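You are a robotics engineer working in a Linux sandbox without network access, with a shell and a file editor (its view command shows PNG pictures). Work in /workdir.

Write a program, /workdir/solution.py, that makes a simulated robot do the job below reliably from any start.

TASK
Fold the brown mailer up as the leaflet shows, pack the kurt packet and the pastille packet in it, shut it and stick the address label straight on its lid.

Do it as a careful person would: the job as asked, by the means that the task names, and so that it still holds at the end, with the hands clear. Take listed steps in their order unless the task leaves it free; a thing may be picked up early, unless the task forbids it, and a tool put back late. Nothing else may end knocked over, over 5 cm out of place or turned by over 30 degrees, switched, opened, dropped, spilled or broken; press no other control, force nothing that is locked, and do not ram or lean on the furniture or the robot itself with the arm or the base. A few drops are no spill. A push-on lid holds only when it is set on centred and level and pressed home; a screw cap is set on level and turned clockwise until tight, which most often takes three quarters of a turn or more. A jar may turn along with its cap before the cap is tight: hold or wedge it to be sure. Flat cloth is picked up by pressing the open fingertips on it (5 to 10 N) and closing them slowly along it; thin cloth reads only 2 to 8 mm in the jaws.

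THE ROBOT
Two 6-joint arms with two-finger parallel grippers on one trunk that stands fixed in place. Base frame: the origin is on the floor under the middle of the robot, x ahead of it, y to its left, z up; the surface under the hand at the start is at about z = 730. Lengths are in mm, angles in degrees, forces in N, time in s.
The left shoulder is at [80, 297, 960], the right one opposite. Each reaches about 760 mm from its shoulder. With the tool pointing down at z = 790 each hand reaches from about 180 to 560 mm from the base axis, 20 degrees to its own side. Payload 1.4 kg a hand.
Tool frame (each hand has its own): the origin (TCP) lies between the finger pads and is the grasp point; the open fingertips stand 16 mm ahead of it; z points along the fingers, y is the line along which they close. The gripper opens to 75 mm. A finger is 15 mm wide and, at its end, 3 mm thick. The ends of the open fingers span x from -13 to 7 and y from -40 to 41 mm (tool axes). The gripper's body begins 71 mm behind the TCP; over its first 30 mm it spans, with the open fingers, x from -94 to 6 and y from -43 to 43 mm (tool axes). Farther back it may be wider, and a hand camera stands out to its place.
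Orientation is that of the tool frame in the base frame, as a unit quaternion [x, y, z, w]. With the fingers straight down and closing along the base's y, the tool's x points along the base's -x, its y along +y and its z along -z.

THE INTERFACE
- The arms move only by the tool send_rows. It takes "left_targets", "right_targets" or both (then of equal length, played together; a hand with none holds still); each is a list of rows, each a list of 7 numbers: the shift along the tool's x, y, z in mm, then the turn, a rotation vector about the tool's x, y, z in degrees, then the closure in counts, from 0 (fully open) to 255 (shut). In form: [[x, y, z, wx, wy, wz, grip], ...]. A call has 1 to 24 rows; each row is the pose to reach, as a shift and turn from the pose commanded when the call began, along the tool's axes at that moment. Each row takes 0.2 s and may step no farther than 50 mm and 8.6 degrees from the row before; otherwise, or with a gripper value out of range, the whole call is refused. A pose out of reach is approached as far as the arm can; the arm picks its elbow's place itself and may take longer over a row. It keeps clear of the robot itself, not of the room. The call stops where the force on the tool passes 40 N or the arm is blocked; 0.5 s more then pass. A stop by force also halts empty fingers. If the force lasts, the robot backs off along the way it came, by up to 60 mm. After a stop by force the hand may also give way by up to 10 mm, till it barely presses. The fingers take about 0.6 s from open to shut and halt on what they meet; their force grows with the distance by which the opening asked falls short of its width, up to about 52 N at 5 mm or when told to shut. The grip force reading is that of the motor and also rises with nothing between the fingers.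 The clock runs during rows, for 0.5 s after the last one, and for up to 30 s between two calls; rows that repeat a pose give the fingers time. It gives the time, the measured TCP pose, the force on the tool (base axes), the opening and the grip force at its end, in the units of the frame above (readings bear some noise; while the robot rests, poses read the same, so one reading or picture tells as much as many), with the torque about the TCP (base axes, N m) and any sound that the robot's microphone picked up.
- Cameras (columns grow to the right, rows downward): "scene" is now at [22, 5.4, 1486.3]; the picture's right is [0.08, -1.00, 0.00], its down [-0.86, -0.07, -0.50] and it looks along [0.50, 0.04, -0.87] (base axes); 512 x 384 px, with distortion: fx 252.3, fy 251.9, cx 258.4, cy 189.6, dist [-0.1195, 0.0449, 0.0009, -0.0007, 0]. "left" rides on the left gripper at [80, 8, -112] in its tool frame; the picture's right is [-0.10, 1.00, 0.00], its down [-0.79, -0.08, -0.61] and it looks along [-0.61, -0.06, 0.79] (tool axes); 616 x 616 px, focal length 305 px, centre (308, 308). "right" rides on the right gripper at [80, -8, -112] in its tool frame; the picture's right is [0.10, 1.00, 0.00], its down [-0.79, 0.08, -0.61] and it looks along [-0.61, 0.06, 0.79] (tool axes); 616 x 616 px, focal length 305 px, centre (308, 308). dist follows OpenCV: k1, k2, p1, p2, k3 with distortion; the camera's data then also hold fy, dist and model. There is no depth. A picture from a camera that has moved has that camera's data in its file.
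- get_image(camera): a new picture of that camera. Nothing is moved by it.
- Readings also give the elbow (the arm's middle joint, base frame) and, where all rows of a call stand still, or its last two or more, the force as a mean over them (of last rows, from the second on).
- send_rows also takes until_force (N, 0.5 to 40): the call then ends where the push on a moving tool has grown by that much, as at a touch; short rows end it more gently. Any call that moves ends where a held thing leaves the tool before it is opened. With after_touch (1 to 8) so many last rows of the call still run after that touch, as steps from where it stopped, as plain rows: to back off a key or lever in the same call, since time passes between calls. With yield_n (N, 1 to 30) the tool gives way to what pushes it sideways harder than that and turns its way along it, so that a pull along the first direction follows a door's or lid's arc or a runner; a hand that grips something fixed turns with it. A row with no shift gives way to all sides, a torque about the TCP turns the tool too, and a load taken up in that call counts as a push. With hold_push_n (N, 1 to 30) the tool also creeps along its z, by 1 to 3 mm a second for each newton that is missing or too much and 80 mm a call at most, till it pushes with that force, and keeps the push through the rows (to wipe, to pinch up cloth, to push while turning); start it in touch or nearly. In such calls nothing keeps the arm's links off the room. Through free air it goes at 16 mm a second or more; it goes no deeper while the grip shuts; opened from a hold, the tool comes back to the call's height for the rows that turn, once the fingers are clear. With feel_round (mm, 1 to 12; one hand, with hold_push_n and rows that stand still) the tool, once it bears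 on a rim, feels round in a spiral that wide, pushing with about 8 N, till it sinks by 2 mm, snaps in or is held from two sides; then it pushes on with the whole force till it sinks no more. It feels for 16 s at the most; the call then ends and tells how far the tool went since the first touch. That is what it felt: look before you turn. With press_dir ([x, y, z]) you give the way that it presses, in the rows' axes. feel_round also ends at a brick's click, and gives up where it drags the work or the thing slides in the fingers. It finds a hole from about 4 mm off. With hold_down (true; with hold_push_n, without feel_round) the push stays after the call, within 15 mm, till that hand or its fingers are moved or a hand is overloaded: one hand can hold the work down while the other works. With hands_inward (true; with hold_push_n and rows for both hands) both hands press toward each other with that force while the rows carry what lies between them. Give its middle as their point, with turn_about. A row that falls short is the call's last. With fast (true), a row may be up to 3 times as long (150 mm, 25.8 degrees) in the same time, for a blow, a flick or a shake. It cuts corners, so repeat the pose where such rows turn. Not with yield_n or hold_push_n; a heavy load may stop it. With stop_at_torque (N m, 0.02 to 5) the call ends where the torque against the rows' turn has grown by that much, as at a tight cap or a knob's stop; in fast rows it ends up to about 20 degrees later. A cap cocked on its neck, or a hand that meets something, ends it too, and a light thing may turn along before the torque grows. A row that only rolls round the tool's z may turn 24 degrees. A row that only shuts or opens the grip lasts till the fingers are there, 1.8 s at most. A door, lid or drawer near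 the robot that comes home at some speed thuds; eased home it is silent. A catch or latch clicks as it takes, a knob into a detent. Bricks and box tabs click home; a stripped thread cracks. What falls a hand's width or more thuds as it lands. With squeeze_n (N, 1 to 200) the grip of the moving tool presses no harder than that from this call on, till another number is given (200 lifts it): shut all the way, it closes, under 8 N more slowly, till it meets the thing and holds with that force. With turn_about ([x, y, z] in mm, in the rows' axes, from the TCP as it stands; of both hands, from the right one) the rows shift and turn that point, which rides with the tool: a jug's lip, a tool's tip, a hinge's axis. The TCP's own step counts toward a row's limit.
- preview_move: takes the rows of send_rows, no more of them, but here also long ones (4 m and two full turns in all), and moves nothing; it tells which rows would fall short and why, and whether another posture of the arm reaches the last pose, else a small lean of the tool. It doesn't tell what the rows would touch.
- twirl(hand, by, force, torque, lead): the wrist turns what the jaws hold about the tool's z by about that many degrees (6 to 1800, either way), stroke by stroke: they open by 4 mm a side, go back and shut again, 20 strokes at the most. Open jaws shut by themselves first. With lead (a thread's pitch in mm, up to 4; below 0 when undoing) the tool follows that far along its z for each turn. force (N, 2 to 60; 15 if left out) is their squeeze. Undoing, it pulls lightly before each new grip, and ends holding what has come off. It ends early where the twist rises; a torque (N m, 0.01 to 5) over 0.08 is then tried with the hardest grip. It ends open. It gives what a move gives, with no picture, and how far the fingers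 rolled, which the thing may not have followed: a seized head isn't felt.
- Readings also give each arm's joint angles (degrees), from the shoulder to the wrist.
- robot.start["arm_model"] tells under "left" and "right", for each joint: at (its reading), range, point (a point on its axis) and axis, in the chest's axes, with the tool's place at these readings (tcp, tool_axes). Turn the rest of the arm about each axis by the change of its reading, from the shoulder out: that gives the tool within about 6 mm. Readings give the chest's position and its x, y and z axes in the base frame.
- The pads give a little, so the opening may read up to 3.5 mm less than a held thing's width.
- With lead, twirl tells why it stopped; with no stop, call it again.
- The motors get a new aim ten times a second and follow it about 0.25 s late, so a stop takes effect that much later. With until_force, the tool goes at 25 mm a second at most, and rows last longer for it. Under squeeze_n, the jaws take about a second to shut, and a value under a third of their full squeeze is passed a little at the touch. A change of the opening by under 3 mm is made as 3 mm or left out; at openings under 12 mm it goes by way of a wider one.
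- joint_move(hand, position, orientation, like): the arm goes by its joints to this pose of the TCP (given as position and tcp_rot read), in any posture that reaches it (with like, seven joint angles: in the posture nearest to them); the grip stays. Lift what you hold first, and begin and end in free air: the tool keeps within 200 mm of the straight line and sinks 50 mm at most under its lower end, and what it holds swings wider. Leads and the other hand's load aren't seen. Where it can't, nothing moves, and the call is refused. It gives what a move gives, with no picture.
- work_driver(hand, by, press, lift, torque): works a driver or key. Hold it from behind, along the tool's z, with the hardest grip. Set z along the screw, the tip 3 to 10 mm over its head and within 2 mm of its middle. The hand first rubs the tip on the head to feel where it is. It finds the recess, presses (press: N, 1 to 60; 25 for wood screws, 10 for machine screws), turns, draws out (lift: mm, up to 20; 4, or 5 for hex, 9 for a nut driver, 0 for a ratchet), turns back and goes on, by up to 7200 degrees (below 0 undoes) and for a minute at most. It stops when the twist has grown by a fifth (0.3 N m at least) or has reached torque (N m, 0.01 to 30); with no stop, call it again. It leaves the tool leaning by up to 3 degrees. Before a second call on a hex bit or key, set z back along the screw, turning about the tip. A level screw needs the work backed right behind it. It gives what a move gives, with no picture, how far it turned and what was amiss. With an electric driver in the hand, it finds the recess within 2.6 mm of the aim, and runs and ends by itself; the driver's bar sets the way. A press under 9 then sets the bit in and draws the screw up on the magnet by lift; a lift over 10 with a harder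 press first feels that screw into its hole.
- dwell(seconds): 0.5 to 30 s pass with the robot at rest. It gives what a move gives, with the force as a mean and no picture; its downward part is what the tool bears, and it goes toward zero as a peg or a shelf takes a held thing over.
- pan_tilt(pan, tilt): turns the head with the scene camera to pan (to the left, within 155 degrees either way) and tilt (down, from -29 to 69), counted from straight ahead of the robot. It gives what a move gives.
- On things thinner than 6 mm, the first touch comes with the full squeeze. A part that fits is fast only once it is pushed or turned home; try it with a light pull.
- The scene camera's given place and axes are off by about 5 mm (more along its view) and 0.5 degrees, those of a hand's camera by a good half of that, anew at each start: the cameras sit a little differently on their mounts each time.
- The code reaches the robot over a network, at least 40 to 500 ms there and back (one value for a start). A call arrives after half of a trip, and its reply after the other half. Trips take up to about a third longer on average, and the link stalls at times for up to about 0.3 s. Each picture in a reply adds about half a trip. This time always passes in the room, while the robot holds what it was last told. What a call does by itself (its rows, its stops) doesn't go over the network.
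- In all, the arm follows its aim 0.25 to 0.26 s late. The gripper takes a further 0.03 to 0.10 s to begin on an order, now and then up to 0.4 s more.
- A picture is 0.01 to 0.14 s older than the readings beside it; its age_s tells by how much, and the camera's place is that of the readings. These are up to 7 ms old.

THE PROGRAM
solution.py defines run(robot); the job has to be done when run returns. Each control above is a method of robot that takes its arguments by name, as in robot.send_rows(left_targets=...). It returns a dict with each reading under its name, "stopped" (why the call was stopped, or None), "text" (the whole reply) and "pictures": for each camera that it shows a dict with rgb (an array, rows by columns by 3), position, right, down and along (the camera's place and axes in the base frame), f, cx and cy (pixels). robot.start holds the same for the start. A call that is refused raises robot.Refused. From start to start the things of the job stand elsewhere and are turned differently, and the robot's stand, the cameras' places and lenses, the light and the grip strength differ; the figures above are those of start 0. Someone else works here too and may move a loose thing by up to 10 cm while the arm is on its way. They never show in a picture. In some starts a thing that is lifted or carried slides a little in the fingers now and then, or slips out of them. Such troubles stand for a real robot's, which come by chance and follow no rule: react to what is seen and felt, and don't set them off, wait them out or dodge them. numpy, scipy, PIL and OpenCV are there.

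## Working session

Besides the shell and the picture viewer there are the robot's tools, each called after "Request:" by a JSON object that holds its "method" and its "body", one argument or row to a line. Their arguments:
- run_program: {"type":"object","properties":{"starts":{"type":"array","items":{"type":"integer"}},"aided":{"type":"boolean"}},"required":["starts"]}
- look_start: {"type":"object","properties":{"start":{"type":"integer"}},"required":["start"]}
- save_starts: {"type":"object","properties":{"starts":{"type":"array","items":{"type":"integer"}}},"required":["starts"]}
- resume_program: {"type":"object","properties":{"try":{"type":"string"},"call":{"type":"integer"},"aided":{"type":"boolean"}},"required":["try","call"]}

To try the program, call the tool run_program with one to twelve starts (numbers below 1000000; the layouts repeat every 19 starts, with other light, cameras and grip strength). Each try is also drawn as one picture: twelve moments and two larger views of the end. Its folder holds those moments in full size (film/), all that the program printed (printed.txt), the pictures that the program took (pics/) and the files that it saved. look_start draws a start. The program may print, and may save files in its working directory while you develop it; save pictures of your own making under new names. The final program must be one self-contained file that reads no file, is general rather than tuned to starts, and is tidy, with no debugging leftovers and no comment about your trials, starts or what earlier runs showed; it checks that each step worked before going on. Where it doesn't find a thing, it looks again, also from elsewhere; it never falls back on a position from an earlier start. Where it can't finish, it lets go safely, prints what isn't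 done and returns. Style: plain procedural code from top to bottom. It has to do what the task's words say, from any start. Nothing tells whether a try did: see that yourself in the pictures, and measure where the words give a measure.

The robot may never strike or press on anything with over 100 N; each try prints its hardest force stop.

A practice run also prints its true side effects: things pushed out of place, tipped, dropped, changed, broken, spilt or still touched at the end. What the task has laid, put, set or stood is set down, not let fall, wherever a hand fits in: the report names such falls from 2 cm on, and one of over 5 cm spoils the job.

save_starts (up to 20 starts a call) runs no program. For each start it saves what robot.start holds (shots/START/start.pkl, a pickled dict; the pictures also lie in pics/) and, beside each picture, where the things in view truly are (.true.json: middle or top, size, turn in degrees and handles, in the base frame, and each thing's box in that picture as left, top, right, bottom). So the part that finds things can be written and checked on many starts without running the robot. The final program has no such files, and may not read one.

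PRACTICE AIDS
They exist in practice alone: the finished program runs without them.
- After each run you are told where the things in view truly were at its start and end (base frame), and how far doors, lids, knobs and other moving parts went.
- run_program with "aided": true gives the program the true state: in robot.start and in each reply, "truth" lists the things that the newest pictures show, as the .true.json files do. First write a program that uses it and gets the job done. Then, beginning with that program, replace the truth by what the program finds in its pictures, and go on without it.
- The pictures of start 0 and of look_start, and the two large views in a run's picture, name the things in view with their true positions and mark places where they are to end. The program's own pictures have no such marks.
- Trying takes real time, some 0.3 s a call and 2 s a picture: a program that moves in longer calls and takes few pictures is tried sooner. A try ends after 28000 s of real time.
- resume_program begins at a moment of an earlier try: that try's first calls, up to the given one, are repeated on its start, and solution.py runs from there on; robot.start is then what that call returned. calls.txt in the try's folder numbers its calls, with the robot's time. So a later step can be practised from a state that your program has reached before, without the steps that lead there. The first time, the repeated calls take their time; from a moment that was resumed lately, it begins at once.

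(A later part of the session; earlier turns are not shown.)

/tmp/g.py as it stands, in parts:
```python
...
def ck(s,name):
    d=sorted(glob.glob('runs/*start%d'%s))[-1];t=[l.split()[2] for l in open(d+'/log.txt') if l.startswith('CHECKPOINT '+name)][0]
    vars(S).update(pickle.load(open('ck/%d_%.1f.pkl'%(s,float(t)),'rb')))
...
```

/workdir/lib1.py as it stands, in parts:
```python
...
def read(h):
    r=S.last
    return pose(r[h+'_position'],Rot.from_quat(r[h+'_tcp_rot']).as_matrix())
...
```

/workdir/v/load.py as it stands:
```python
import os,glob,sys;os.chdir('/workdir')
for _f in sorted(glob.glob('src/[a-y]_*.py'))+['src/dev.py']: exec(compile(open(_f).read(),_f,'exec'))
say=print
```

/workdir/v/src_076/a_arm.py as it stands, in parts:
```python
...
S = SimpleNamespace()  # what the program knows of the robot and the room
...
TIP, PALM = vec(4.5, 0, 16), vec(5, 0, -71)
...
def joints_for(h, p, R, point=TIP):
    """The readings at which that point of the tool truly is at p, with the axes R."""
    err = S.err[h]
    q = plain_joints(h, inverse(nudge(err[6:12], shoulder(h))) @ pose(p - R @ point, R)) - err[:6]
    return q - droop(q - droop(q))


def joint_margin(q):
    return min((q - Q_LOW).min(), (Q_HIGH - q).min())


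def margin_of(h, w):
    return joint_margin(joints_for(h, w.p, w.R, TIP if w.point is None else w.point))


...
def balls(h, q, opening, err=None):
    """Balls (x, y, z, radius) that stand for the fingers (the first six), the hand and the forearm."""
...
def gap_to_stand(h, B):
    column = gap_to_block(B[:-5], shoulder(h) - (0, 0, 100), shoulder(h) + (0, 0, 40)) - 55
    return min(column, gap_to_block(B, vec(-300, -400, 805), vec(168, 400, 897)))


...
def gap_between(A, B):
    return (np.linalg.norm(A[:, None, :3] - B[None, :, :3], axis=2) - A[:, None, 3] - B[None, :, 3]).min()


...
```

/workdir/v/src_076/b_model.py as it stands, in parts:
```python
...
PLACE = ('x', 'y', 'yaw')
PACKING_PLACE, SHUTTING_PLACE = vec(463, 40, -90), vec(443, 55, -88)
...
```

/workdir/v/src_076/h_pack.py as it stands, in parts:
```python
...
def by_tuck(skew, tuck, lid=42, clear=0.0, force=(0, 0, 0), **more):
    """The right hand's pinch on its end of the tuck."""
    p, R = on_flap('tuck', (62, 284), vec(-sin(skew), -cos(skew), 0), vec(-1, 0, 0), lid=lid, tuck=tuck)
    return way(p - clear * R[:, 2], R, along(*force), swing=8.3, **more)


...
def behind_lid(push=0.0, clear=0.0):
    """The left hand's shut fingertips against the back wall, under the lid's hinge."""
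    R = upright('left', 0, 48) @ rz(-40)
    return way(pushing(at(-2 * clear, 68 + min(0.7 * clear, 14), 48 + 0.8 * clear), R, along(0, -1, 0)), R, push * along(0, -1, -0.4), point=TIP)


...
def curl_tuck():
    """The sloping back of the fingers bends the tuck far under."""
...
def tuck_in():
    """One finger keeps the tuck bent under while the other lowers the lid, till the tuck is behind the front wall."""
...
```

```bash
cd /workdir; sed -n 1,140p src/f_drag.py; sed -n 250,316p src/f_drag.py; cat exp.py
```

```text
# ---------------------------------------------------------------- making room and bringing the blank into place

def look(*guesses, holding=False, **spread):
    """Brings the mailer's state up to date. Each guess holds angles that may have come about; spread widens its place."""
    free = [name for guess in guesses for name in guess]
    free += [name for name, low in (('front', 4), ('back', 4), ('lid', 20)) if low < S.box[name] < 80]
    spread = {'x': 6, 'y': 6, 'yaw': 3, **{name: 2 if name == 'front' else 6 for name in free if name not in PLACE}, **spread}
    guesses = [{**S.box, **guess} for guess in guesses or [{}]]
    move({h: stay(h, hold=1) for h in SIDE})
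    views = [take_view(name) for name in ('scene', 'left', 'right')]
    S.box, share = fit_mailer(views, guesses, spread);seen(views, spread, share)
    if holding and share < 0.3:
        S.box = guesses[0]
    elif share < 0.55 and not holding:
        recover()
        views = [overview()]
        S.box, share = fit_mailer(views, guesses, spread);seen(views, spread, share)
        for found in filter(None, (find_mailer(views[0], guess) for guess in guesses)):
            box, better = fit_mailer(views, [found], spread);say('  search',place_of(box),better)
            if better > share + 0.15:
                S.box, share = box, better
        if share < 0.35:
            raise GiveUp('the mailer is not where or as it should be')


def slanted(out, outward, backward=15.0):
    """A tool that closes along the level direction out and leans that way, and toward the robot, as does its camera."""
    ahead = np.cross(out, UP) * np.sign(out[1])
    return turn(np.cross(UP, out) * outward) @ turn(np.cross(ahead, UP) * backward) @ tool(-UP, np.cross(UP, ahead))


def touching(p, R):
    """Where the middle of the shut fingertips is when their lowest corner rests at the height of p."""
    return p - UP * min(R[2] @ (x, y, 17) for x in (-9, 7) for y in (-3, 3)) + UP * (R[2] @ TIP)


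def own_side(h):
    return vec(0, SIDE[h], 0)


def pressing_tool(h, p):
    """A tool for pressing on p that leans to its own side, where it grips best, and as far back as the reach needs."""
    ahead = p[0] - shoulder(h)[0]
    return slanted(own_side(h), np.interp(SIDE[h] * p[1], (200, 330), (40, 20)), np.interp(ahead, (220, 330, 420, 540), (0, 15, 15, 35)))


def drag(tracks, load, over=TABLE + 110):
    """Presses shut fingertips on the first point of each track and draws what is under them along it."""
    fly({h: route(h, P[0] + 22 * UP, pressing_tool(h, P[0]), opening=0, over=over) for h, P in tracks.items()})
    ways = {}
    for h, P in tracks.items():
        first, last = pressing_tool(h, P[0]), pressing_tool(h, P[-1])
        ways[h] = pin(P[0], first, load)
        P = np.array([touching(p, pressing_tool(h, p)) for p in P])
        ways[h] += [way(p, pressing_tool(h, p), load * (0.4 * (p - before) / max(4, np.linalg.norm(p - before)) - UP), step=50, swing=9)
                    for before, p in zip(P, P[1:])]
        ways[h] += [way(P[-1], last, ways[h][-1].force, hold=1), way(P[-1], last, -load / 3 * UP), way(P[-1], last), way(P[-1] + 15 * UP, last), way(P[-1] + 95 * UP, last, step=45, hold=2)]
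    move(ways)


def move(ways, **options):
    if not go(ways, **options):
        raise Stopped('an arm met something')


def holds(h, thickness):
    return thickness * 0.75 - 1.6 < width(h) < thickness + 6


def check_grip(h, thickness):
    if not holds(h, thickness):
        raise Stopped('the %s hand missed its grip' % h)


def recover():
    """Lets go of the mailer and takes both hands up into free air, one after the other if they hinder each other."""
    def away(h):
        now = stay(h)
        back = now.p - 50 * now.R[:, 2] * (now.p[2] < TABLE + 200)
        above = back + max(0, TABLE + 130 - back[2]) * UP + 25 * own_side(h)
        return [way(now.p, now.R, opening=max(20, S.arm[h].opening, width(h) + 8), hold=2)] + [
            way(drawn_in(h, p, now.R, S.arm[h].point), now.R, step=22) for p in (back, above)]

    if not go({h: away(h) for h in SIDE}, squeeze_n=200):
        for h in ('left', 'right', 'left'):
            go({h: away(h)})
    anchor()


def eased(length, step):
    """Shares of a way, row by row, that begin and end gently."""
    n = max(2, int(np.ceil(length / step)) + 1)
    return np.interp(np.arange(n + 1), [0, 1, n - 1, n], [0, 0.5, n - 1.5, n - 1]) / (n - 1) if n > 2 else vec(0, 0.5, 1)


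def outline(box, extra=()):
    """Points round the mailer in its own axes, with extra ones for the hands."""
    P = placed({**box, 'x': 0, 'y': 0, 'yaw': 0}, EDGE_PANEL[::5], EDGE_POINT[::5])[:, :2]
    return np.vstack([P, *extra])


def laid(P, places):
    """These points of the mailer in the room, for each place (x, y, yaw)."""
    x, y, yaw = np.moveaxis(np.asarray(places, float)[..., None], -2, 0)
    return np.stack([x + P[:, 0] * cos(yaw) - P[:, 1] * sin(yaw), y + P[:, 0] * sin(yaw) + P[:, 1] * cos(yaw)], -1)


def crowding(P, places):
    return (np.maximum(0, 25 - on_map(S.clear, laid(P, places)).min(-1)) / 5) ** 2


def best_place(P, wish, slack):
    """The place nearest to the wish at which these points of the mailer are clear of the feeder and the leaflet."""
    places = np.array(np.meshgrid(*[np.linspace(-2.5, 2.5, n) * s + w for n, s, w in zip((11, 21, 5), slack, wish)])).reshape(3, -1).T
    places = places[places[:, 0] > S.front + 105]
    return places[(crowding(P, places) + (((places - wish) / (np.array(slack) + 1e-6)) ** 2).sum(1)).argmin()]


def best_path(P, start, goal, share=1.0, held=False):
    """Places from start to goal, bowed out so that the mailer touches nothing; unless it is held, it may turn either way."""
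    t, middle, paths, costs = np.linspace(0, share, 25)[:, None], P.mean(0)[None], [], []
    a, b = laid(middle, start), laid(middle, goal)
    short = wrap(goal[2] - start[2])
    for swing in (short, short - 360 * np.sign(short))[:1 if held else 2]:
        yaw = start[2] + swing * t
        for bow in (np.mgrid[-10:11:10, -20:61:20] if held else np.mgrid[-100:101:20, -100:101:20]).reshape(2, -1).T:
            line = a + (b - a) * t + bow * np.sin(np.pi * t)
            path = np.hstack([line - laid(middle, np.hstack([0 * line, yaw]))[:, 0], yaw])
            paths.append(path)
            costs.append(crowding(P, path).max() + crowding(P, path).mean() + (bow ** 2).sum() / 3000 + abs(swing) / 15
                         + (max(0, S.front + 80 - line[:, 0].min()) / 10) ** 2)
    return paths[np.argmin(costs)]


def best_stroke(path):
    """Tracks for two fingertips on the blank that take it as far along the path as the arms allow."""
    spots = np.array([(x, y) for x in range(-180, 181, 20) for y in range(-80, 261, 20)
                      if abs(x) < 50 or abs(y) < 30 or (abs(x) < 110 and abs(y) < 90)], float)
        _, down, ahead = apply(inverse(pose(tip - R @ TIP, R) @ S.mount[h]), p)
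        q = joints_for(h, tip, R)
        spare = min(4 * (joint_margin(q) - 3), 4 * (q[2] - 55), gap_to_stand(h, balls(h, q, 75)) - 25)
        return abs(np.degrees(np.arctan2(down, ahead)) + 24) + abs(choice[0]) / 4 + ahead / 30 + max(0, -spare)

    tip, R = placing(*min(((angle, distance) for angle in range(-30, 31, 5) for distance in reach + np.arange(-240, 101, 20)), key=cost))
    fly({h: route(h, tip, R, opening=75, over=TABLE + 110) + [way(tip, R, hold=2)]})


def park_packets(swept):
    """Slides the packets out of the mailer's way and into good reach."""
    for _ in range(6):
        spots = {name: parking_spot(name, swept) for name in PACKETS}
        moves = [name for name in PACKETS if np.linalg.norm(spots[name][0] - S.things[name].top[:2]) > 30]
        if not moves:
            return
        name = min(moves, key=lambda name: spots[name][1])
        seek(name, 'left')
        shove(name, parking_spot(name, swept)[0])


def shove(name, spot):
    """Pushes a packet to this spot with the tips of the half-open fingers."""
    packet = S.things[name]
    if np.linalg.norm(spot - packet.top[:2]) < 10:
        return
    on = unit(np.r_[spot - packet.top[:2], 0]);say('park', name, packet.top, spot)
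    start = np.r_[packet.top[:2], TABLE + 6] - (abs(on @ rz(packet.yaw)) @ (28, 53, 0) + 24) * on
    end = np.r_[spot, TABLE + 6] - 38 * on

    def pusher(p, side, angle):
        R = turn(unit(np.cross(p - shoulder('left'), UP)) * angle) @ tool(-UP, side * np.cross(on, UP))
        return touching(p, R) + 23 * abs(R[2, 1]) * UP, R

    def cost(p, side, angle):
        tip, R = pusher(p, side, angle)
        return abs(angle) + sum(3 * max(0, 12 - room('left', tip + z * UP, R, 44)) + 3 * max(0, 18 - margin_of('left', way(tip + z * UP, R))) for z in (0, 70))

    def best_angle(p, side):
        return min(range(-20, 61, 5), key=lambda angle: cost(p, side, angle))

    side = min((1, -1), key=lambda side: sum(cost(p, side, best_angle(p, side)) for p in (start, end)))
    angles = [best_angle(p, side) for p in (start, end)]
    track = [pusher(start + (end - start) * t, side, np.interp(t, (0, 1), angles)) for t in eased(np.linalg.norm(end - start), 18)]
    (p, R), (last, turned) = track[0], track[-1]
    try:
        fly({'left': route('left', p + 45 * UP, R, opening=44, over=TABLE + 110)})
        move({'left': [way(p + 15 * UP, R), way(p, R, step=8)] + [way(*pose_there, step=45) for pose_there in track[1:] + track[-1:]]
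              + [way(last - 15 * on, turned), way(last - 15 * on + 60 * UP, turned)]})
    except Stopped:
        recover()
    packet.top = np.r_[spot, packet.top[2]]
    seek(name, 'left')


def get_ready():
    calibrate_on_blank(far_poses)
    S.things = {name: find_thing(S.overview, name) for name in LOOKS}
    for name in LOOKS:
        if S.things[name] is None:
            seek(name, 'left' if name in PACKETS else 'right')
    survey(S.overview)
    swept = plan_places();say('places', S.first_place, S.place_for)
    park_packets(swept)
    drag_blank(S.first_place)
    calibrate_on_blank(working_poses);set_gauge()
    drag_blank(S.first_place)

NAMES='ready front back carry sideR shift sideL lockL lockR pack wings shut label clear'.split()
STEPS=[(n,f) for n,(_,f) in zip(NAMES,STAGES)]
TRACE={'backed':0}

STOP={}
def work():
    for k,(name,f) in enumerate(STEPS):
        if k<getattr(S,'stage',0): continue
        S.trace=TRACE.get(name,0);S.only=None
        do(f);S.stage=k+1;checkpoint(name);say('   ',str(angles()).replace("'",'').replace(': ',''))
        if STOP.get(start_no())==name: return
def run(robot):
    begin(robot);restore(robot)
    try: work()
    except (GiveUp,robot.Refused) as e: say('GAVE UP',e,S.last['time_s'],S.last.get('stopped'))

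_backed=backed
def backed(a,ways,l):
    if len(ways)>20 and start_no() in (308,312,316,7) and not getattr(S,'weak',0):
        S.weak=1;say('  WEAK tuck')
        for w in ways: w.force=w.force-0.8*along(0,1,0)*max(0,w.force@along(0,1,0))
    _backed(a,ways,l)
_go9=go
def go(ways,**o):
    if sys._getframe(1).f_code.co_name=='drop_tabs' and start_no() in (310,313,7) and not getattr(S,'weak2',0):
        S.weak2=1;say('  WEAK drop')
        for w in ways['left']: w.force=w.force*0.1
    return _go9(ways,**o)
_look=look
def look(*g,**k):
    _look(*g,**k)
    if len(g)==2 and g[1]=={'right outer':15} and start_no() in (313,315,7): S.box['right outer']=20;say('  WEAK flap')
```

```bash
cd /workdir; cat src/dev.py | sed -n 1,182p | cut -c1-220 | grep -n "def " ; for s in 310 284 283 295; do echo "== $s"; awk '/wings|pack /{f=1} f' runs/076_start$s/log.txt | grep -v "beyond reach" | grep -n -A14 "most" | cut -c1-260 | head -24; done
```

```text
5:def say(*a):
7:def note(r):
13:def start_no():
15:def truth(): return {t['name'].replace('brown mailer ',''):t for t in getattr(S,'truth',None) or S.robot.start.get('truth',[])}
16:def snap(c):
20:def M(*p): return apply(S.M,p)
21:def Md(*d): return S.M[:3,:3]@np.array(d,float)
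22:def true_frame():
27:def angles(): return {SHORT.get(k,k):round(v['now']) for k,v in truth().items() if abs(v.get('now',0))>1}
28:def rep(h,tag=''):
31:def checkpoint(name):
34:def restore(robot):
43:def true_box():
47:def draw_fit(view,box,camera=None,size=400):
59:def sheet(ims,path,cols=4):
61:def seen(views,spread,share):
67:def rel(h): return apply(inverse(frames(S.box)['base']),where(h))
68:def brief(tag=''):
73:def move(ways,**o):
80:def get_picture(name): return snap(name)
82:def friction_reading(h,q):
85:def card_points(box):
92:def graze(routes,tag,least=6,first=0):
109:    def fly(routes): graze(routes,'fly');_fly(routes)
110:    def go(ways,**o):
121:def fine(h,tag):
124:def both(tag):
128:def lab(tag):
135:def profile(tag):
141:def set_gauge():
143:def record(r):
146:def go(ways,**o):
155:def hand_points(h,q,opening):
162:    def go(ways,**o):
176:def recover():
179:def caller():
== 310
3:  most 46 64
4-  LOOK 21 t542 share 0.97 x 496(501) y 37(38) yaw -93(-93) left wing 87(88) right wing 78(88) lid 51(48) tuck 7(8)
5-CHECKPOINT wings 542.4
6-    {wL88, wR88, tL92, tuck8, feL90, tR94, oL90, iL88, oR90, iR86, lid48}
7-  square up {'x': np.float64(496.36639601359656), 'y': np.float64(36.84396867924435), 'yaw': np.float64(-93.3115011805682)} [443.  55. -88.]
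8-  LOOK 22 t554 share 0.95 x 442(446) y 55(57) yaw -83(-84) lid 50(47)
9-     done t564.3 B91.2 lid61.7 tuck11.5 wL88.3 wR88.3 box [468.  60. -81.] 731.0 0 r[   0 -102  147] off[-1  2  5] rot[1 0 0] f[  6 -10  -2] w0.0/0.0 g37 dq [ 0.  -0.7  0.  -0.2  0.3 -0. ]
10-     left t566.5 B91.2 lid60.6 tuck11.4 wL88.3 wR88.3 box [457.  60. -78.] 731.0 0 r[  -4 -122  179] off[2 0 2] rot[0 0 0] f[-4  8  1] w0.0/0.0 g37 dq [-0.3 -0.3  0.1  0.3 -0.4 -0.2]
11-  LOOK 23 t568 share 0.87 x 453(457) y 58(60) yaw -78(-78) lid 63(61) tuck 10(11)
12-  square up {'x': np.float64(452.68556452089246), 'y': np.float64(58.497047171499645), 'yaw': np.float64(-78.17493374785185)} [443.  55. -88.]
13-  LOOK 24 t578 share 0.94 x 450(455) y 58(59) yaw -84(-84) lid 62(60)
14-     lifted t586.1 B89.0 lid34.7 tuck10.2 wL86.0 wR85.2 box [454.  58. -84.] 731.0 0 l[-126  -37  152] off[-1 10  7] rot[2 0 1] f[ 2  0 -5] w0.0/0.0 g37 dq [-0.   0.  -0.5 -0.9  0.5  0.6]
15-  LOOK 25 t589 share 0.88 x 450(454) y 56(58) yaw -83(-84) lid 37(35) tuck 49(10)
16-     done t602.8 B90.9 lid62.2 tuck-14.8 wL88.3 wR88.3 box [453.  59. -84.] 731.0 0 r[ -2  -9 103] off[-7 11 14] rot[3 1 0] f[-5  7  5] w60.5/62.0 g4 dq [ 0.2 -0.9 -0.1 -2.   1.  -0.5]
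17-     left t605.1 B90.9 lid45.0 tuck-2.0 wL87.8 wR87.7 box [452.  60. -85.] 731.0 0 r[  3   1 160] off[-3  2  8] rot[0 1 0] f[ 2 -3 -3] w62.9/62.0 g0 dq [ 0.  -0.2 -1.5  1.  -0.2 -0. ]
== 284
3:  most 50 66
4-  LOOK 24 t707 share 0.90 x 478(480) y 35(34) yaw -93(-92) left wing 84(88) right wing 76(88) lid 49(45) tuck 5(9)
5-CHECKPOINT wings 706.7
6-    {wL88, wR88, tL93, tuck9, feL90, tR90, oL90, iL86, oR90, iR89, lid45, F90}
7-  square up {'x': np.float64(478.4830269771886), 'y': np.float64(34.9827870161035), 'yaw': np.float64(-92.94422975920769)} [443.  55. -88.]
8-  LOOK 25 t721 share 0.94 x 446(447) y 53(53) yaw -86(-86) lid 46(44)
9-     done t733.5 B91.2 lid61.8 tuck12.6 wL88.3 wR88.3 box [468.  57. -84.] 731.0 0 r[  0 -93 152] off[-3  4  6] rot[2 1 0] f[  6 -10  -1] w0.0/0.0 g44 dq [ 0.1 -0.7 -0.1 -1.   0.4  0.1]
10-     left t736.0 B91.2 lid61.7 tuck12.7 wL88.3 wR88.3 box [460.  57. -82.] 731.0 0 r[  -2 -118  183] off[-1 -2  0] rot[0 0 0] f[-6  9  2] w0.0/0.0 g45 dq [ 0.1 -0.1  0.3 -0.1 -0.2  0.2]
11-  LOOK 26 t737 share 0.88 x 459(460) y 56(57) yaw -82(-82) lid 64(62) tuck 12(13)
12-  square up {'x': np.float64(459.33250414278433), 'y': np.float64(56.27034679796393), 'yaw': np.float64(-81.83685384265594)} [443.  55. -88.]
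13-  LOOK 27 t751 share 0.95 x 444(446) y 55(54) yaw -89(-89) lid 64(61)
14-     lifted t760.6 B91.1 lid35.6 tuck11.2 wL86.1 wR86.1 box [445.  55. -90.] 731.0 0 l[-125  -40  149] off[-1  7  5] rot[2 0 1] f[ 2 -1 -4] w0.0/0.0 g45 dq [-0.1 -0.3  0.5 -1.5  0.6  0.4]
15-  LOOK 28 t764 share 0.98 x 443(445) y 54(55) yaw -90(-90) lid 38(36) tuck 40(11)
16-     done t777.1 B90.6 lid36.8 tuck57.7 wL86.2 wR86.4 box [448.  54. -88.] 731.0 0 r[ -4 -71 159] off[-5  3  5] rot[1 1 0] f[  7 -10   0] w0.0/0.0 g44 dq [ 0.2 -0.5 -0.1 -1.2  0.1  0.4]
17-     left t779.6 B90.6 lid36.8 tuck54.7 wL86.2 wR86.4 box [447.  54. -88.] 731.0 0 r[ -3 -98 196] off[-3 -2  0] rot[0 0 0] f[-1  2 -4] w0.0/0.0 g44 dq [ 0.4  0.4 -0.7  0.4 -0.2  0.7]
== 283
3:  most 60 74
4-  LOOK 21 t592 share 0.91 x 469(471) y 36(33) yaw -92(-92) left wing 85(88) right wing 79(88) lid 47(44) tuck 19(20)
5-CHECKPOINT wings 592.0
6-    {wL88, wR88, tL93, tR93, feL90, tuck20, oL90, iL86, oR90, iR87, lid44}
7-  square up {'x': np.float64(469.2717888044647), 'y': np.float64(36.33291571082831), 'yaw': np.float64(-91.50287763899192)} [443.  55. -88.]
8-  LOOK 22 t606 share 0.96 x 444(447) y 54(51) yaw -87(-88) lid 46(44)
9-     done t617.4 B90.9 lid41.9 tuck54.3 wL87.4 wR87.4 box [451.  50. -86.] 731.0 0 r[ -6 -76 150] off[-3  5  4] rot[2 1 0] f[ 7 -9 -1] w0.0/0.0 g42 dq [ 0.  -0.5  0.1 -1.5  0.3  0.2]
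10-     left t619.8 B90.9 lid41.8 tuck53.7 wL87.4 wR87.4 box [450.  50. -86.] 731.0 0 r[  -4 -108  182] off[-1 -1 -1] rot[0 0 0] f[-6  8  1] w0.0/0.0 g41 dq [ 0.1  0.2 -0.1  0.1  0.   0.4]
11-  LOOK 23 t621 share 0.89 x 449(450) y 52(50) yaw -86(-86) lid 44(42) tuck 51(54)
12-      t631.4 B91.0 lid49.5 tuck100.7 wL88.0 wR88.0 box [451.  49. -85.] 731.0 0 r[ -1 -28 118] off[1 2 0] rot[0 0 0] f[ 0 -5  5] w54.4/54.6 g0 dq [-0.3  0.4 -0.6  0.1  0.2 -0.3]
13-      t634.0 B91.2 lid53.2 tuck127.7 wL88.1 wR88.1 box [450.  49. -85.] 731.0 0 r[  0 -19 104] off[2 7 0] rot[1 0 0] f[-6  3  0] w43.6/43.4 g0 dq [-0.5  0.4  0.1 -1.5  0.7 -0.8]
14-      t636.0 B91.2 lid74.3 tuck116.5 wL88.6 wR88.6 box [449.  49. -85.] 731.0 0 r[  0 -33  73] off[ 2  2 -3] rot[0 0 0] f[-1  0  9] w47.2/47.3 g0 dq [-0.5  0.5 -0.1  0.4 -0.5 -0.5]
15-      t638.5 B91.2 lid73.7 tuck101.5 wL88.6 wR88.6 box [447.  49. -85.] 731.0 0 r[ -1 -12  87] off[ 1  2 -2] rot[ 0  0 -1] f[ 5 -4  2] w54.0/53.0 g1 dq [-0.2  0.8 -0.7  0.5 -0.1  0.6]
16-      t639.7 B91.2 lid76.1 tuck100.3 wL88.7 wR88.7 box [447.  49. -85.] 731.0 0 r[ -1 -13  83] off[ 0  1 -6] rot[-1  0  0] f[-5  9  0] w62.4/62.0 g1 dq [-0.4  1.  -0.2 -0.2 -0.8  0.2]
17-     done t639.7 B91.2 lid76.1 tuck100.3 wL88.7 wR88.7 box [447.  49. -85.] 731.0 0 r[ -1 -13  83] off[ 0  1 -6] rot[-1  0  0] f[-5  9  0] w62.4/62.0 g1 dq [-0.4  1.  -0.2 -0.2 -0.8  0.2]
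== 295
3:  most 48 66
4-  LOOK 22 t566 share 0.96 x 468(466) y 39(40) yaw -91(-91) left wing 82(87) right wing 83(87) lid 44(41) tuck 10(12)
5-CHECKPOINT wings 565.5
6-    {wL87, wR87, tL93, tuck12, feL90, tR94, oL90, iL86, oR90, iR85, lid41}
7-  square up {'x': np.float64(468.26053623711755), 'y': np.float64(38.86011047003338), 'yaw': np.float64(-91.23636753911751)} [443.  55. -88.]
8-  LOOK 23 t577 share 0.96 x 446(443) y 53(55) yaw -86(-86) lid 43(40)
9-     done t587.5 B90.8 lid43.2 tuck53.6 wL87.6 wR87.6 box [449.  53. -84.] 731.0 0 r[ -3 -72 153] off[-3  4  5] rot[2 1 0] f[  6 -10  -2] w0.0/0.0 g34 dq [ 0.1 -0.7  0.3 -1.5  0.4  0.1]
10-     left t589.7 B90.8 lid43.1 tuck52.3 wL87.5 wR87.5 box [448.  54. -84.] 731.0 0 r[   1 -101  188] off[1 0 0] rot[0 0 0] f[-6  8  1] w0.0/0.0 g35 dq [-0.1 -0.1  0.1 -0.  -0.2  0.2]
11-  LOOK 24 t591 share 0.91 x 450(448) y 53(54) yaw -84(-84) lid 45(43) tuck 50(52)
12-      t599.4 B91.0 lid51.0 tuck98.7 wL88.0 wR88.0 box [449.  54. -84.] 731.0 0 r[  5 -28 118] off[ 2 -1  0] rot[0 0 0] f[-2 -4  6] w55.3/54.9 g1 dq [-0.1 -0.   0.   0.2  0.1 -0.3]
13-      t601.2 B91.1 lid54.9 tuck124.3 wL88.1 wR88.2 box [449.  54. -84.] 731.0 0 r[  4 -21 102] off[ 1  2 -2] rot[0 0 0] f[-6  4  1] w42.8/43.4 g1 dq [-0.4  0.6 -0.5  0.1 -0.  -0.2]
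14-      t603.0 B91.2 lid73.0 tuck117.9 wL88.6 wR88.6 box [449.  53. -84.] 731.0 0 r[  2 -31  73] off[ 0  3 -2] rot[0 0 0] f[0 0 8] w46.3/47.3 g1 dq [-0.6  0.6 -0.1 -0.2 -1.  -0.5]
15-      t605.4 B91.2 lid73.2 tuck101.2 wL88.6 wR88.6 box [447.  53. -84.] 731.0 0 r[  3 -11  88] off[ 1  2 -1] rot[0 0 0] f[ 6 -6  3] w52.9/53.0 g1 dq [-0.2  0.4 -0.  -0.1 -0.1  0.3]
16-      t606.4 B91.2 lid73.8 tuck101.0 wL88.6 wR88.6 box [446.  53. -84.] 731.0 0 r[  2 -10  88] off[-1  2 -1] rot[0 1 0] f[-6  9  1] w62.2/62.0 g1 dq [-0.3  0.3 -0.1 -0.1 -0.7  0.1]
17-     done t606.4 B91.2 lid73.8 tuck101.0 wL88.6 wR88.6 box [446.  53. -84.] 731.0 0 r[  2 -10  88] off[-1  2 -1] rot[0 1 0] f[-6  9  1] w62.2/62.0 g1 dq [-0.3  0.3 -0.1 -0.1 -0.7  0.1]
```

```bash
cd /workdir; sed -n 150,330p src/a_arm.py
```

```text
def plain_joints(h, T):
    """The joint angles that give this pose by the robot's own reckoning."""
    s, R = SIDE[h], T[:3, :3]
    w = T[:3, 3] - R @ HAND - shoulder(h)
    heading = np.degrees(np.arctan2(w[1], w[0]))
    M = rz(-heading) @ R
    side = -np.degrees(np.arcsin(np.clip(M[1, 2], -1, 1)))
    pitch = np.degrees(np.arctan2(M[0, 2], M[2, 2])) % 360
    N = (ry(pitch) @ rx(side)).T @ M
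    roll = np.degrees(np.arctan2(N[1, 0], N[0, 0]))
    r, z = np.hypot(w[0], w[1]) - 20 - WRIST * sin(pitch), w[2] - WRIST * cos(pitch)
    fore = np.hypot(FOREARM, ELBOW_SET)
    bend = np.arccos(np.clip((r * r + z * z - UPPER_ARM ** 2 - fore ** 2) / (2 * UPPER_ARM * fore), -1, 1))
    q2 = np.degrees(np.arctan2(r, z) - np.arctan2(fore * np.sin(bend), UPPER_ARM + fore * np.cos(bend)))
    q3 = np.degrees(bend + np.arctan2(ELBOW_SET, FOREARM))
    return vec(-s * heading, q2, q3, pitch - q2 - q3, 90 - s * side, -s * roll)


def droop(q):
    """Degrees by which the arm's own weight bends its gears."""
    elbow = UPPER_ARM * sin(q[1])
    wrist = FOREARM * sin(q[1] + q[2]) - ELBOW_SET * cos(q[1] + q[2])
    beyond = 2.1 * wrist + 145 * sin(q[1] + q[2] + q[3])
    pitch = q[1] + q[2] + q[3]
    hand = rx(90 - q[4]) @ rz(-q[5]) @ HAND_MASS
    levers = np.cross([(0, 1, 0), (-1, 0, 0), rx(90 - q[4]) @ -UP], [hand + WRIST * UP, hand, hand]) @ vec(sin(pitch), 0, -cos(pitch))
    return DROOP * np.r_[0, 3.3 * elbow + beyond, beyond, 10 * levers]


def tool_pose(h, q, err=None):
    """Where the tool truly is at these readings; err holds the joints' and the mount's errors."""
    err = S.err[h] if err is None else err
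    return nudge(err[6:12], shoulder(h)) @ chain(h, q + droop(q) + err[:6])[0]


def joints_for(h, p, R, point=TIP):
    """The readings at which that point of the tool truly is at p, with the axes R."""
    err = S.err[h]
    q = plain_joints(h, inverse(nudge(err[6:12], shoulder(h))) @ pose(p - R @ point, R)) - err[:6]
    return q - droop(q - droop(q))


def joint_margin(q):
    return min((q - Q_LOW).min(), (Q_HIGH - q).min())


def margin_of(h, w):
    return joint_margin(joints_for(h, w.p, w.R, TIP if w.point is None else w.point))


def joints(h):
    return np.delete(np.array(S.last[h + '_joint angles'], float), 2)


def give(h, arm):
    """Degrees by which each motor has to lead so that the tool bears the wanted force."""
    T, P, axes = chain(h, arm.aim + S.err[h][:6])
    return np.degrees(np.cross(axes, apply(T, arm.point) - P) @ arm.force / 1000 / STIFFNESS)


def true_joints(h):
    return joints(h) - FLEX * give(h, S.arm[h])


def where(h, point=None):
    return apply(tool_pose(h, true_joints(h)), S.arm[h].point if point is None else point)


def width(h):
    return S.last[h + '_gripper_width']


def counts(opening):
    return int(np.clip(round(255 * (1 - opening / 75)), 0, 255))


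def balls(h, q, opening, err=None):
    """Balls (x, y, z, radius) that stand for the fingers (the first six), the hand and the forearm."""
    err = S.err[h] if err is None else err
    T, P, _ = chain(h, q + droop(q) + err[:6])
    y = opening / 2
    hand = [(x, s * (y + dy), z, r) for x, dy, z, r in ((4, 1, 13, 3), (-5, 3, -8, 11), (-16, 4, -35, 18)) for s in (1, -1)]
    hand += [(x, 25 * s, -82, 21) for x in (-15, -73) for s in (1, -1)]
    hand += [(-44, 0, -115, 35), (-44, 0, -165, 35), (20, 0, -118, 14), (50, 0, -118, 14), (80, 0, -116, 24)]
    hand = np.array(hand, float)
    arm = [P[4], P[3]] + [P[2] + (P[3] - P[2]) * t for t in (0, 0.25, 0.5, 0.75)]
    middles = apply(nudge(err[6:12], shoulder(h)), np.vstack([apply(T, hand[:, :3]), arm]))
    return np.column_stack([middles, np.r_[hand[:, 3], [38] * len(arm)]])


def gap_to_block(B, low, high):
    return (np.linalg.norm(np.maximum(np.maximum(low - B[:, :3], B[:, :3] - high), 0), axis=1) - B[:, 3]).min()


def gap_to_stand(h, B):
    column = gap_to_block(B[:-5], shoulder(h) - (0, 0, 100), shoulder(h) + (0, 0, 40)) - 55
    return min(column, gap_to_block(B, vec(-300, -400, 805), vec(168, 400, 897)))


def gap_to_things(B):
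    """From these balls to the feeder and to the foot of the leaflet."""
    return (np.hypot(on_map(S.clear, B), np.maximum(0, B[:, 2] - TABLE - 75)) - B[:, 3]).min()


def gap_between(A, B):
    return (np.linalg.norm(A[:, None, :3] - B[None, :, :3], axis=2) - A[:, None, 3] - B[None, :, 3]).min()


def room(h, p, R, opening=0.0, point=TIP, others=None):
    """Millimetres to spare in this pose: to the joints' ends, the robot's stand, the table, other balls."""
    q = joints_for(h, p, R, point)
    B = balls(h, q, opening)
    spare = [4 * (joint_margin(q) - 3), gap_to_stand(h, B) - 20, 2 * ((B[6:, 2] - B[6:, 3]).min() - TABLE - 8), gap_to_things(B) - 7]
    return min(spare if others is None else spare + [gap_between(B, others) - 15])


def lean(heading, angle, roll=0.0):
    """A tool whose top leans by angle toward heading; at roll 0 the camera is on that side too."""
    return rz(heading + 180) @ ry(-angle) @ rz(roll) @ DOWN


def take_readings_as_aim(h):
    arm = S.arm[h]
    arm.aim, arm.lead, arm.trim, arm.force = joints(h), np.zeros(6), np.zeros(6), np.zeros(3)
    arm.sent = chain(h, arm.aim)[0]


def way(p, R, force=(0, 0, 0), opening=None, point=None, step=30.0, swing=6.0, hold=0):
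    """A place for a point of the tool, the force to bear there, and mm and degrees a row."""
    return SimpleNamespace(p=np.array(p, float), R=R, force=np.array(force, float), opening=opening,
                           point=point, step=step, swing=swing, hold=hold)


def plan_rows(h, ways):
    """Aims that lead the soft joints by their friction and by the give under the force."""
    arm, rows = SimpleNamespace(**vars(S.arm[h])), []
    for w in ways:
        arm.point = arm.point if w.point is None else np.array(w.point, float)
        arm.opening = arm.opening if w.opening is None else w.opening
        T = tool_pose(h, arm.aim)
        p0, R0, force0 = apply(T, arm.point), T[:3, :3], arm.force
        swing = turn_of(R0.T @ w.R)
        n = max(1, int(np.ceil(max(np.linalg.norm(w.p - p0) / w.step, np.linalg.norm(swing) / w.swing) - 1e-3)))
        for t in np.minimum(np.arange(1, n + w.hold + 1) / n, 1):
            q = joints_for(h, p0 + (w.p - p0) * t, R0 @ turn(swing * t), arm.point)
            if joint_margin(q) < 0:
                say('beyond reach', h, caller(), w.p.round(), q.round())
            arm.lead = np.clip(arm.lead + 6 * (q - arm.aim), -PLAY, PLAY)
            arm.aim, arm.force = q, force0 + (w.force - force0) * t
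            arm.sent = chain(h, np.clip(q + arm.lead + arm.trim - SAG + (1 + FLEX) * give(h, arm), Q_LOW, Q_HIGH))[0]
            rows.append(SimpleNamespace(**vars(arm)))
    return rows


def go(ways, **options):
    """Moves the hands named in ways together; False if the robot stopped on the way."""
    plans = {h: plan_rows(h, w if isinstance(w, list) else [w]) for h, w in ways.items()}
    return play([{h: plan[min(i, len(plan) - 1)] for h, plan in plans.items()} for i in range(max(map(len, plans.values())))], **options)


def play(aims, snaps=0, **options):
    """Sends aims in rows that are short enough; so many times it goes on where card has snapped away from the fingers."""
    hands, longest = list(aims[0]), 3 if options.get('fast') else 1
    rows = [{h: S.arm[h] for h in hands}]
    for after in aims:
        before = rows[-1]
        steps = {h: inverse(before[h].sent) @ after[h].sent for h in hands}
        parts = max(max(np.linalg.norm(D[:3, 3]) / 49, np.linalg.norm(turn_of(D[:3, :3])) / 8.4) for D in steps.values())
        parts = max(1, int(np.ceil(parts / longest)))
        for t in np.arange(1, parts + 1) / parts:
            rows.append({h: SimpleNamespace(**vars(after[h])) for h in hands})
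            for h, D in steps.items():
                rows[-1][h].sent = before[h].sent @ pose(D[:3, 3] * t, turn(turn_of(D[:3, :3]) * t))
    for i in range(1, len(rows), 24):
        part, targets = rows[i:i + 24], {}
        for h in hands:
            steps = [inverse(S.arm[h].sent) @ row[h].sent for row in part]
            targets[h + '_targets'] = [D[:3, 3].tolist() + turn_of(D[:3, :3]).tolist() + [counts(row[h].opening)]
                                       for D, row in zip(steps, part)]
```

```bash
cd /workdir; sed -n 330,432p src/a_arm.py; cat /tmp/g.py | head -30; ls ck | grep -E "^(310|284|283|295|316)_" | tr '\n' ' '
```

```text
                                       for D, row in zip(steps, part)]
        heard(S.robot.send_rows(**targets, **options))
        stop = re.search(r'stopped in row (\d+)', S.last['text'])
        done = min(int(stop[1]), len(part)) if stop else len(part)
        S.arm.update({h: SimpleNamespace(**vars(arm)) for h, arm in part[done - 1].items()})
        if S.last['stopped'] or 'out of reach' in S.last['text']:
            for h in SIDE:
                take_readings_as_aim(h)
                S.unsure.add(h)
            return snaps > 0 and 'left the tool' in S.last['text'] and play(rows[i + done - 1:], snaps - 1, **options)
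    return True


def stay(h, **changes):
    """A way that keeps the hand's present aim."""
    arm = S.arm[h]
    T = tool_pose(h, arm.aim)
    return way(apply(T, arm.point), T[:3, :3], **{'force': arm.force, **changes})


def drawn_in(h, p, R, point=TIP):
    """That place, moved toward the shoulder till the elbow is well bent: a stretched arm swings and misreads forces."""
    nearer = p + np.arange(0, 200, 5)[:, None] * unit((shoulder(h) - p) * (1, 1, 0))
    return next((near for near in nearer if joints_for(h, near, R, point)[2] > 36), p)


def route(h, p, R, opening=None, point=TIP, over=0.0):
    """Long rows through free air: up to the height over, across with each joint turning the short way, down to p."""
    T = tool_pose(h, S.arm[h].aim)
    start, end = (drawn_in(h, np.r_[v[:2], over], axes, point) if over > v[2] else v for v, axes in ((apply(T, point), T[:3, :3]), (p, R)))
    q0, q1 = joints_for(h, start, T[:3, :3], point), joints_for(h, end, R, point)
    swing = np.linalg.norm(turn_of(T[:3, :3].T @ R))
    n = 1 + int(np.ceil(max(np.linalg.norm(end - start) / 70, abs(q1 - q0).max() / 15, swing / 14)))
    ways = [way(start, T[:3, :3], point=point, step=45)] if over > apply(T, point)[2] + 1 else []
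    for t in np.interp(np.arange(1, n + 1), [0, 1, n - 1, n], [0, 0.5, n - 1.5, n - 1]) / (n - 1) if n > 2 else (0.5, 1):
        place, axes = start + (end - start) * t, tool_pose(h, q0 + (q1 - q0) * t)[:3, :3]
        place = drawn_in(h, place, axes, point) if t < 1 else place
        place[0] += max(0, 25 - gap_to_stand(h, balls(h, joints_for(h, place, axes, point), 75))) * (t < 1)
        ways.append(way(place, axes, opening=opening, point=point, step=120, swing=22))
    return ways + [way(p, R, step=35)]


def fly(routes):
    """Takes hands along routes; one of two waits for the other where they would come too close."""
    if len(routes) == 2:
        bodies = {h: [balls(h, arm.aim, arm.opening) for arm in [S.arm[h]] + plan_rows(h, routes[h])] for h in SIDE}

        def gap(choice):
            late, wait = choice
            A, B = bodies[late][:1] * wait + bodies[late], bodies[OTHER[late]]
            return min(30, *(gap_between(A[min(i, len(A) - 1)], B[min(i, len(B) - 1)]) for i in range(1, max(len(A), len(B))))) - wait / 2

        late, wait = max(((h, wait) for wait in (0, 2, 4, 7, 11) for h in SIDE), key=gap)
        routes = {**routes, late: [stay(late)] * wait + routes[late]}
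    if not go(routes, fast=True):
        raise Stopped('an arm met something on its way')


def settle(*hands, within=1.2):
    """Corrects each joint by its reading till hands that touch nothing are at their aims."""
    for _ in range(3):
        off = [h for h in hands if np.linalg.norm(where(h) - stay(h).p) > within]
        for h in off:
            arm = S.arm[h]
            miss = arm.aim - joints(h)
            miss[abs(miss) < 0.14] = 0
            short = miss * arm.lead > 0.95 * abs(miss) * PLAY
            arm.trim = arm.trim + np.clip(miss, -1, 1) * short
            arm.lead = np.where(miss == 0, arm.lead, np.sign(miss) * PLAY)
        if off:
            go({h: stay(h, hold=1) for h in off})


def anchor():
    """After a stop, makes the robot's commanded poses known again; the hands must be in free air."""
    for h in sorted(S.unsure):
        arm = S.arm[h]
        T = chain(h, arm.aim)[0]
        try:
            heard(S.robot.joint_move(hand=h, position=T[:3, 3].tolist(), orientation=Rot.from_matrix(T[:3, :3]).as_quat().tolist(),
                                     like=np.insert(arm.aim, 2, 0).tolist()))
        except S.robot.Refused:
            say('  anchor refused', h, arm.aim)
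            continue
        arm.sent, arm.lead, arm.trim = T, np.zeros(6), np.zeros(6)
        S.unsure.discard(h)


def heard(reply):
    S.last = reply
    S.clicks += reply['text'].count('click')
    note(reply)


def begin(robot):
    S.robot, S.last, S.unsure, S.clicks, S.handled, S.rounds = robot, robot.start, set(), 0, set(), []
    S.err = {'left': np.zeros(18), 'right': np.zeros(18), 'scene': np.zeros(6)}
    S.mount = {h: inverse(pose(S.last[h + '_position'], Rot.from_quat(S.last[h + '_tcp_rot']).as_matrix()))
               @ given_pose(S.last['pictures'][h]) for h in SIDE if 'pictures' in S.last and h in S.last['pictures']}
    S.arm = {h: SimpleNamespace(point=TIP, opening=75.0) for h in SIDE}
    for h in SIDE:
        take_readings_as_aim(h)

exec(open('/workdir/v/load.py').read())
def ck(s,name):
    d=sorted(glob.glob('runs/*start%d'%s))[-1];t=[l.split()[2] for l in open(d+'/log.txt') if l.startswith('CHECKPOINT '+name)][0]
    vars(S).update(pickle.load(open('ck/%d_%.1f.pkl'%(s,float(t)),'rb')))
def nominal(h,arm):
    q=plain_joints(h,arm.sent);return balls(h,q-droop(q),arm.opening,np.zeros(18))
if __name__=='__main__':
  for s in(264,251,253,254,255,256,258,259,267,271,276):
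    out=[]
    for h,name in(('left','shift'),('right','carry')):
        ck(s,name);o=outward(h+' outer');W=ear_ways(h,'front');first,R,aside=W[0].p,W[0].R,45*o+12*outward('front')
        ways=route(h,first+aside+25*UP,R,opening=0,over=TABLE+120)+[way(first+aside+4*UP,R,hold=1),way(first+aside-25*o+2*UP,R)]+W[:5]
        rows=plan_rows(h,ways)[-12:]
        out.append('%s x%.0f '%(h[0],S.box['x'])+' '.join('%d/%d'%(gap_to_stand(h,balls(h,a.aim,0)),gap_to_stand(h,nominal(h,a))) for a in rows[1:10]))
    print(s,*out,sep='  ')
283_141.6.pkl 283_145.3.pkl 283_201.6.pkl 283_203.9.pkl 283_235.3.pkl 283_238.0.pkl 283_256.1.pkl 283_258.9.pkl 283_306.3.pkl 283_309.0.pkl 283_322.9.pkl 283_325.6.pkl 283_373.6.pkl 283_375.9.pkl 283_438.4.pkl 283_495.8.pkl 283_555.1.pkl 283_592.0.pkl 283_657.4.pkl 283_763.9.pkl 283_767.2.pkl 284_186.6.pkl 284_226.3.pkl 284_247.5.pkl 284_283.1.pkl 284_287.1.pkl 284_305.0.pkl 284_322.3.pkl 284_344.0.pkl 284_356.5.pkl 284_373.5.pkl 284_395.8.pkl 284_412.6.pkl 284_439.1.pkl 284_464.4.pkl 284_512.1.pkl 284_529.1.pkl 284_571.3.pkl 284_597.6.pkl 284_641.6.pkl 284_669.3.pkl 284_678.3.pkl 284_706.7.pkl 284_815.7.pkl 284_908.1.pkl 284_911.5.pkl 295_131.3.pkl 295_186.6.pkl 295_216.9.pkl 295_226.8.pkl 295_235.6.pkl 295_281.4.pkl 295_294.2.pkl 295_308.8.pkl 295_311.1.pkl 295_329.9.pkl 295_353.8.pkl 295_389.0.pkl 295_403.4.pkl 295_409.5.pkl 295_459.2.pkl 295_461.7.pkl 295_532.6.pkl 295_565.5.pkl 295_607.1.pkl 295_621.4.pkl 295_697.9.pkl 295_700.9.pkl 310_136.3.pkl 310_191.4.pkl 310_220.4.pkl 310_238.6.pkl 310_282.6.pkl 310_296.6.pkl 310_340.7.pkl 310_412.6.pkl 310_462.5.pkl 310_510.4.pkl 310_542.4.pkl 
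```

```bash
cd /workdir; cat > /tmp/b1.py <<'E'
exec(open('/tmp/g.py').read().split("if __name__")[0])
for s in (310,284,283,295,308,311,312,313,279,285):
    ck(s,'pack');out=[]
    for place in (PACKING_PLACE,SHUTTING_PLACE,(443,30,-88),(430,55,-88),(455,55,-82),(443,55,-80)):
        S.box.update(zip(PLACE,place))
        def farthest(skew): return next(a for a in range(0, 91, 2) if a == 90 or margin_of('right', by_tuck(skew, a, 38)) < 4)
        skew=max(range(50,91,2),key=farthest);most=farthest(skew)
        w=behind_lid();BL=balls('left',joints_for('left',w.p,w.R),0)
        g=[];st=[]
        for t,l,c,o in((0,42,70,70),(0,42,0,70),(most,38,0,0),(0,62,0,70)):
            r=by_tuck(skew,t,l,c);B=balls('right',joints_for('right',r.p,r.R),o);g.append(round(gap_between(BL,B)));st.append(round(min(gap_to_stand('right',B),4*margin_of('right',r))))
        out.append('%d/%d mL%d g%d s%d'%(most,skew,margin_of('left',w),min(g),min(st)))
    print(s,*out,sep=' | ')
E
python3 /tmp/b1.py; grep -v "beyond reach" runs/076_start310/log.txt | grep -B6 -A1 "most" | cut -c1-200
```

```text
310 | 46/68 mL29 g127 s11 | 44/66 mL44 g127 s10 | 48/76 mL43 g126 s11 | 42/66 mL44 g127 s9 | 64/82 mL45 g126 s10 | 66/84 mL46 g126 s4
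284 | 48/64 mL26 g127 s10 | 46/60 mL40 g127 s7 | 50/74 mL41 g127 s12 | 44/58 mL40 g127 s6 | 64/80 mL42 g126 s10 | 64/82 mL43 g126 s11
283 | 60/74 mL36 g127 s11 | 56/72 mL42 g127 s12 | 60/78 mL42 g126 s12 | 52/70 mL42 g127 s11 | 76/82 mL43 g126 s12 | 76/84 mL44 g126 s14
295 | 48/66 mL36 g127 s8 | 46/64 mL42 g127 s8 | 48/72 mL43 g127 s11 | 44/64 mL42 g127 s7 | 62/80 mL43 g126 s16 | 64/82 mL44 g126 s12
308 | 54/70 mL28 g127 s10 | 52/70 mL41 g127 s12 | 54/74 mL42 g127 s9 | 50/70 mL41 g127 s9 | 68/80 mL43 g126 s14 | 68/82 mL44 g126 s15
311 | 42/62 mL22 g127 s7 | 40/52 mL40 g127 s4 | 44/74 mL39 g127 s9 | 38/50 mL41 g127 s7 | 56/80 mL42 g126 s15 | 58/82 mL43 g126 s11
312 | 48/68 mL32 g127 s9 | 46/66 mL42 g127 s8 | 48/74 mL43 g127 s11 | 44/68 mL42 g127 s9 | 62/80 mL44 g126 s11 | 62/82 mL45 g126 s12
313 | 54/76 mL31 g126 s15 | 52/74 mL42 g127 s10 | 54/80 mL43 g126 s15 | 48/72 mL42 g127 s10 | 68/82 mL44 g126 s12 | 70/84 mL44 g126 s4
279 | 52/70 mL36 g127 s11 | 50/70 mL43 g127 s12 | 52/74 mL44 g127 s10 | 46/64 mL43 g127 s7 | 66/80 mL45 g126 s14 | 66/82 mL46 g126 s12
285 | 46/76 mL27 g126 s11 | 44/76 mL43 g126 s11 | 44/76 mL42 g126 s10 | 40/70 mL43 g127 s9 | 58/82 mL45 g126 s14 | 60/84 mL46 g126 s12
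  grip 47.7 [522.9 352.5 735. ] 21.9
  at release 47.7
  LOOK 20 t510 share 0.92 x 480(481) y 36(38) yaw -92(-92)
  area pastille packet 4624 True {'name': 'pastille packet', 'centre': [490.0, 2.0, 742.0], 'size': [48.0, 105.0, 18.0], 'yaw': 87.0, 'tilt': 0, 'foot_top_z': [733.0, 751.0]}
CHECKPOINT pack 510.4
    {wL-1, tL92, tR94, oL90, iL87, oR90, beL90, iR85, beR90, lid-2}
  most 46 64
  LOOK 21 t542 share 0.97 x 496(501) y 37(38) yaw -93(-93) left wing 87(88) right wing 78(88) lid 51(48) tuck 7(8)
```

```bash
cd /workdir; grep -n -A3 "^def is_at" src/f_drag.py; cat > /tmp/b2.py <<'E'
exec(open('/tmp/g.py').read().split("if __name__")[0])
got=[]
def backed(a,w,l): got.append(a+w+l)
def marg(h,W):
    pt=TIP;m=99;g=99;o=0
    for w in W:
        pt=pt if w.point is None else np.array(w.point,float);o=o if w.opening is None else w.opening
        q=joints_for(h,w.p,w.R,pt);m=min(m,joint_margin(q));g=min(g,gap_to_stand(h,balls(h,q,o)))
    return '%d,%d'%(m,g)
for s in (310,284,283,295,311,313,285):
    ck(s,'pack');out=[]
    for place in (SHUTTING_PLACE,(443,55,-83),(452,55,-83),(452,45,-83),(443,55,-78),(460,55,-88)):
        S.box.update(zip(PLACE,place));got.clear()
        S.box.update(lid=44,tuck=22);curl_tuck();S.box.update(tuck=52);tuck_in()
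        def farthest(skew): return next(a for a in range(0, 91, 2) if a == 90 or margin_of('right', by_tuck(skew, a, 38)) < 4)
        skew=max(range(50,91,2),key=farthest);most=farthest(skew)
        out.append('%d c%s t%s L%s'%(most,marg('right',got[0]),marg('right',got[1]),marg('left',[behind_lid(clear=c) for c in (0,30,65)])))
    print(s,*out,sep=' | ')
E
python3 /tmp/b2.py
```

```text
169:def is_at(goal, leeway=1.0):
170-    miss = place_of(S.box) - goal
171-    return np.hypot(*miss[:2]) < 15 * leeway and abs(wrap(miss[2])) < 5 * leeway
172-
310 | 44 c21,74 t44,85 L24,99 | 56 c21,77 t45,87 L35,99 | 60 c19,86 t44,95 L33,99 | 62 c20,86 t45,95 L34,99 | 62 c19,82 t45,90 L42,99 | 48 c19,91 t43,99 L18,99
284 | 46 c17,74 t41,85 L21,99 | 58 c16,77 t41,87 L32,99 | 60 c15,86 t41,95 L30,99 | 60 c16,86 t42,95 L32,99 | 66 c15,82 t42,90 L39,99 | 50 c15,91 t39,99 L15,99
283 | 56 c13,74 t37,85 L31,99 | 68 c12,77 t37,87 L39,99 | 70 c10,86 t36,95 L39,99 | 72 c12,86 t37,95 L39,99 | 78 c11,82 t37,90 L40,99 | 62 c10,91 t35,99 L26,99
295 | 46 c18,74 t41,85 L28,99 | 58 c17,77 t42,87 L39,99 | 60 c16,86 t42,95 L37,99 | 60 c17,86 t42,95 L39,99 | 70 c16,82 t42,90 L40,99 | 50 c16,91 t40,99 L24,99
311 | 40 c24,74 t46,85 L20,99 | 52 c23,77 t47,87 L32,99 | 54 c22,86 t47,95 L30,99 | 54 c23,86 t47,95 L32,99 | 62 c22,82 t48,90 L39,99 | 44 c22,91 t45,99 L14,99
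313 | 52 c18,74 t41,85 L25,99 | 64 c17,77 t42,87 L36,99 | 68 c15,86 t41,95 L34,99 | 66 c16,86 t42,95 L35,99 | 68 c15,82 t42,90 L41,99 | 56 c15,91 t40,99 L20,99
285 | 44 c23,74 t45,85 L23,99 | 54 c22,77 t46,87 L34,99 | 56 c21,86 t46,95 L32,99 | 56 c22,86 t46,95 L34,99 | 64 c21,82 t47,90 L42,99 | 48 c21,91 t44,99 L17,99
```

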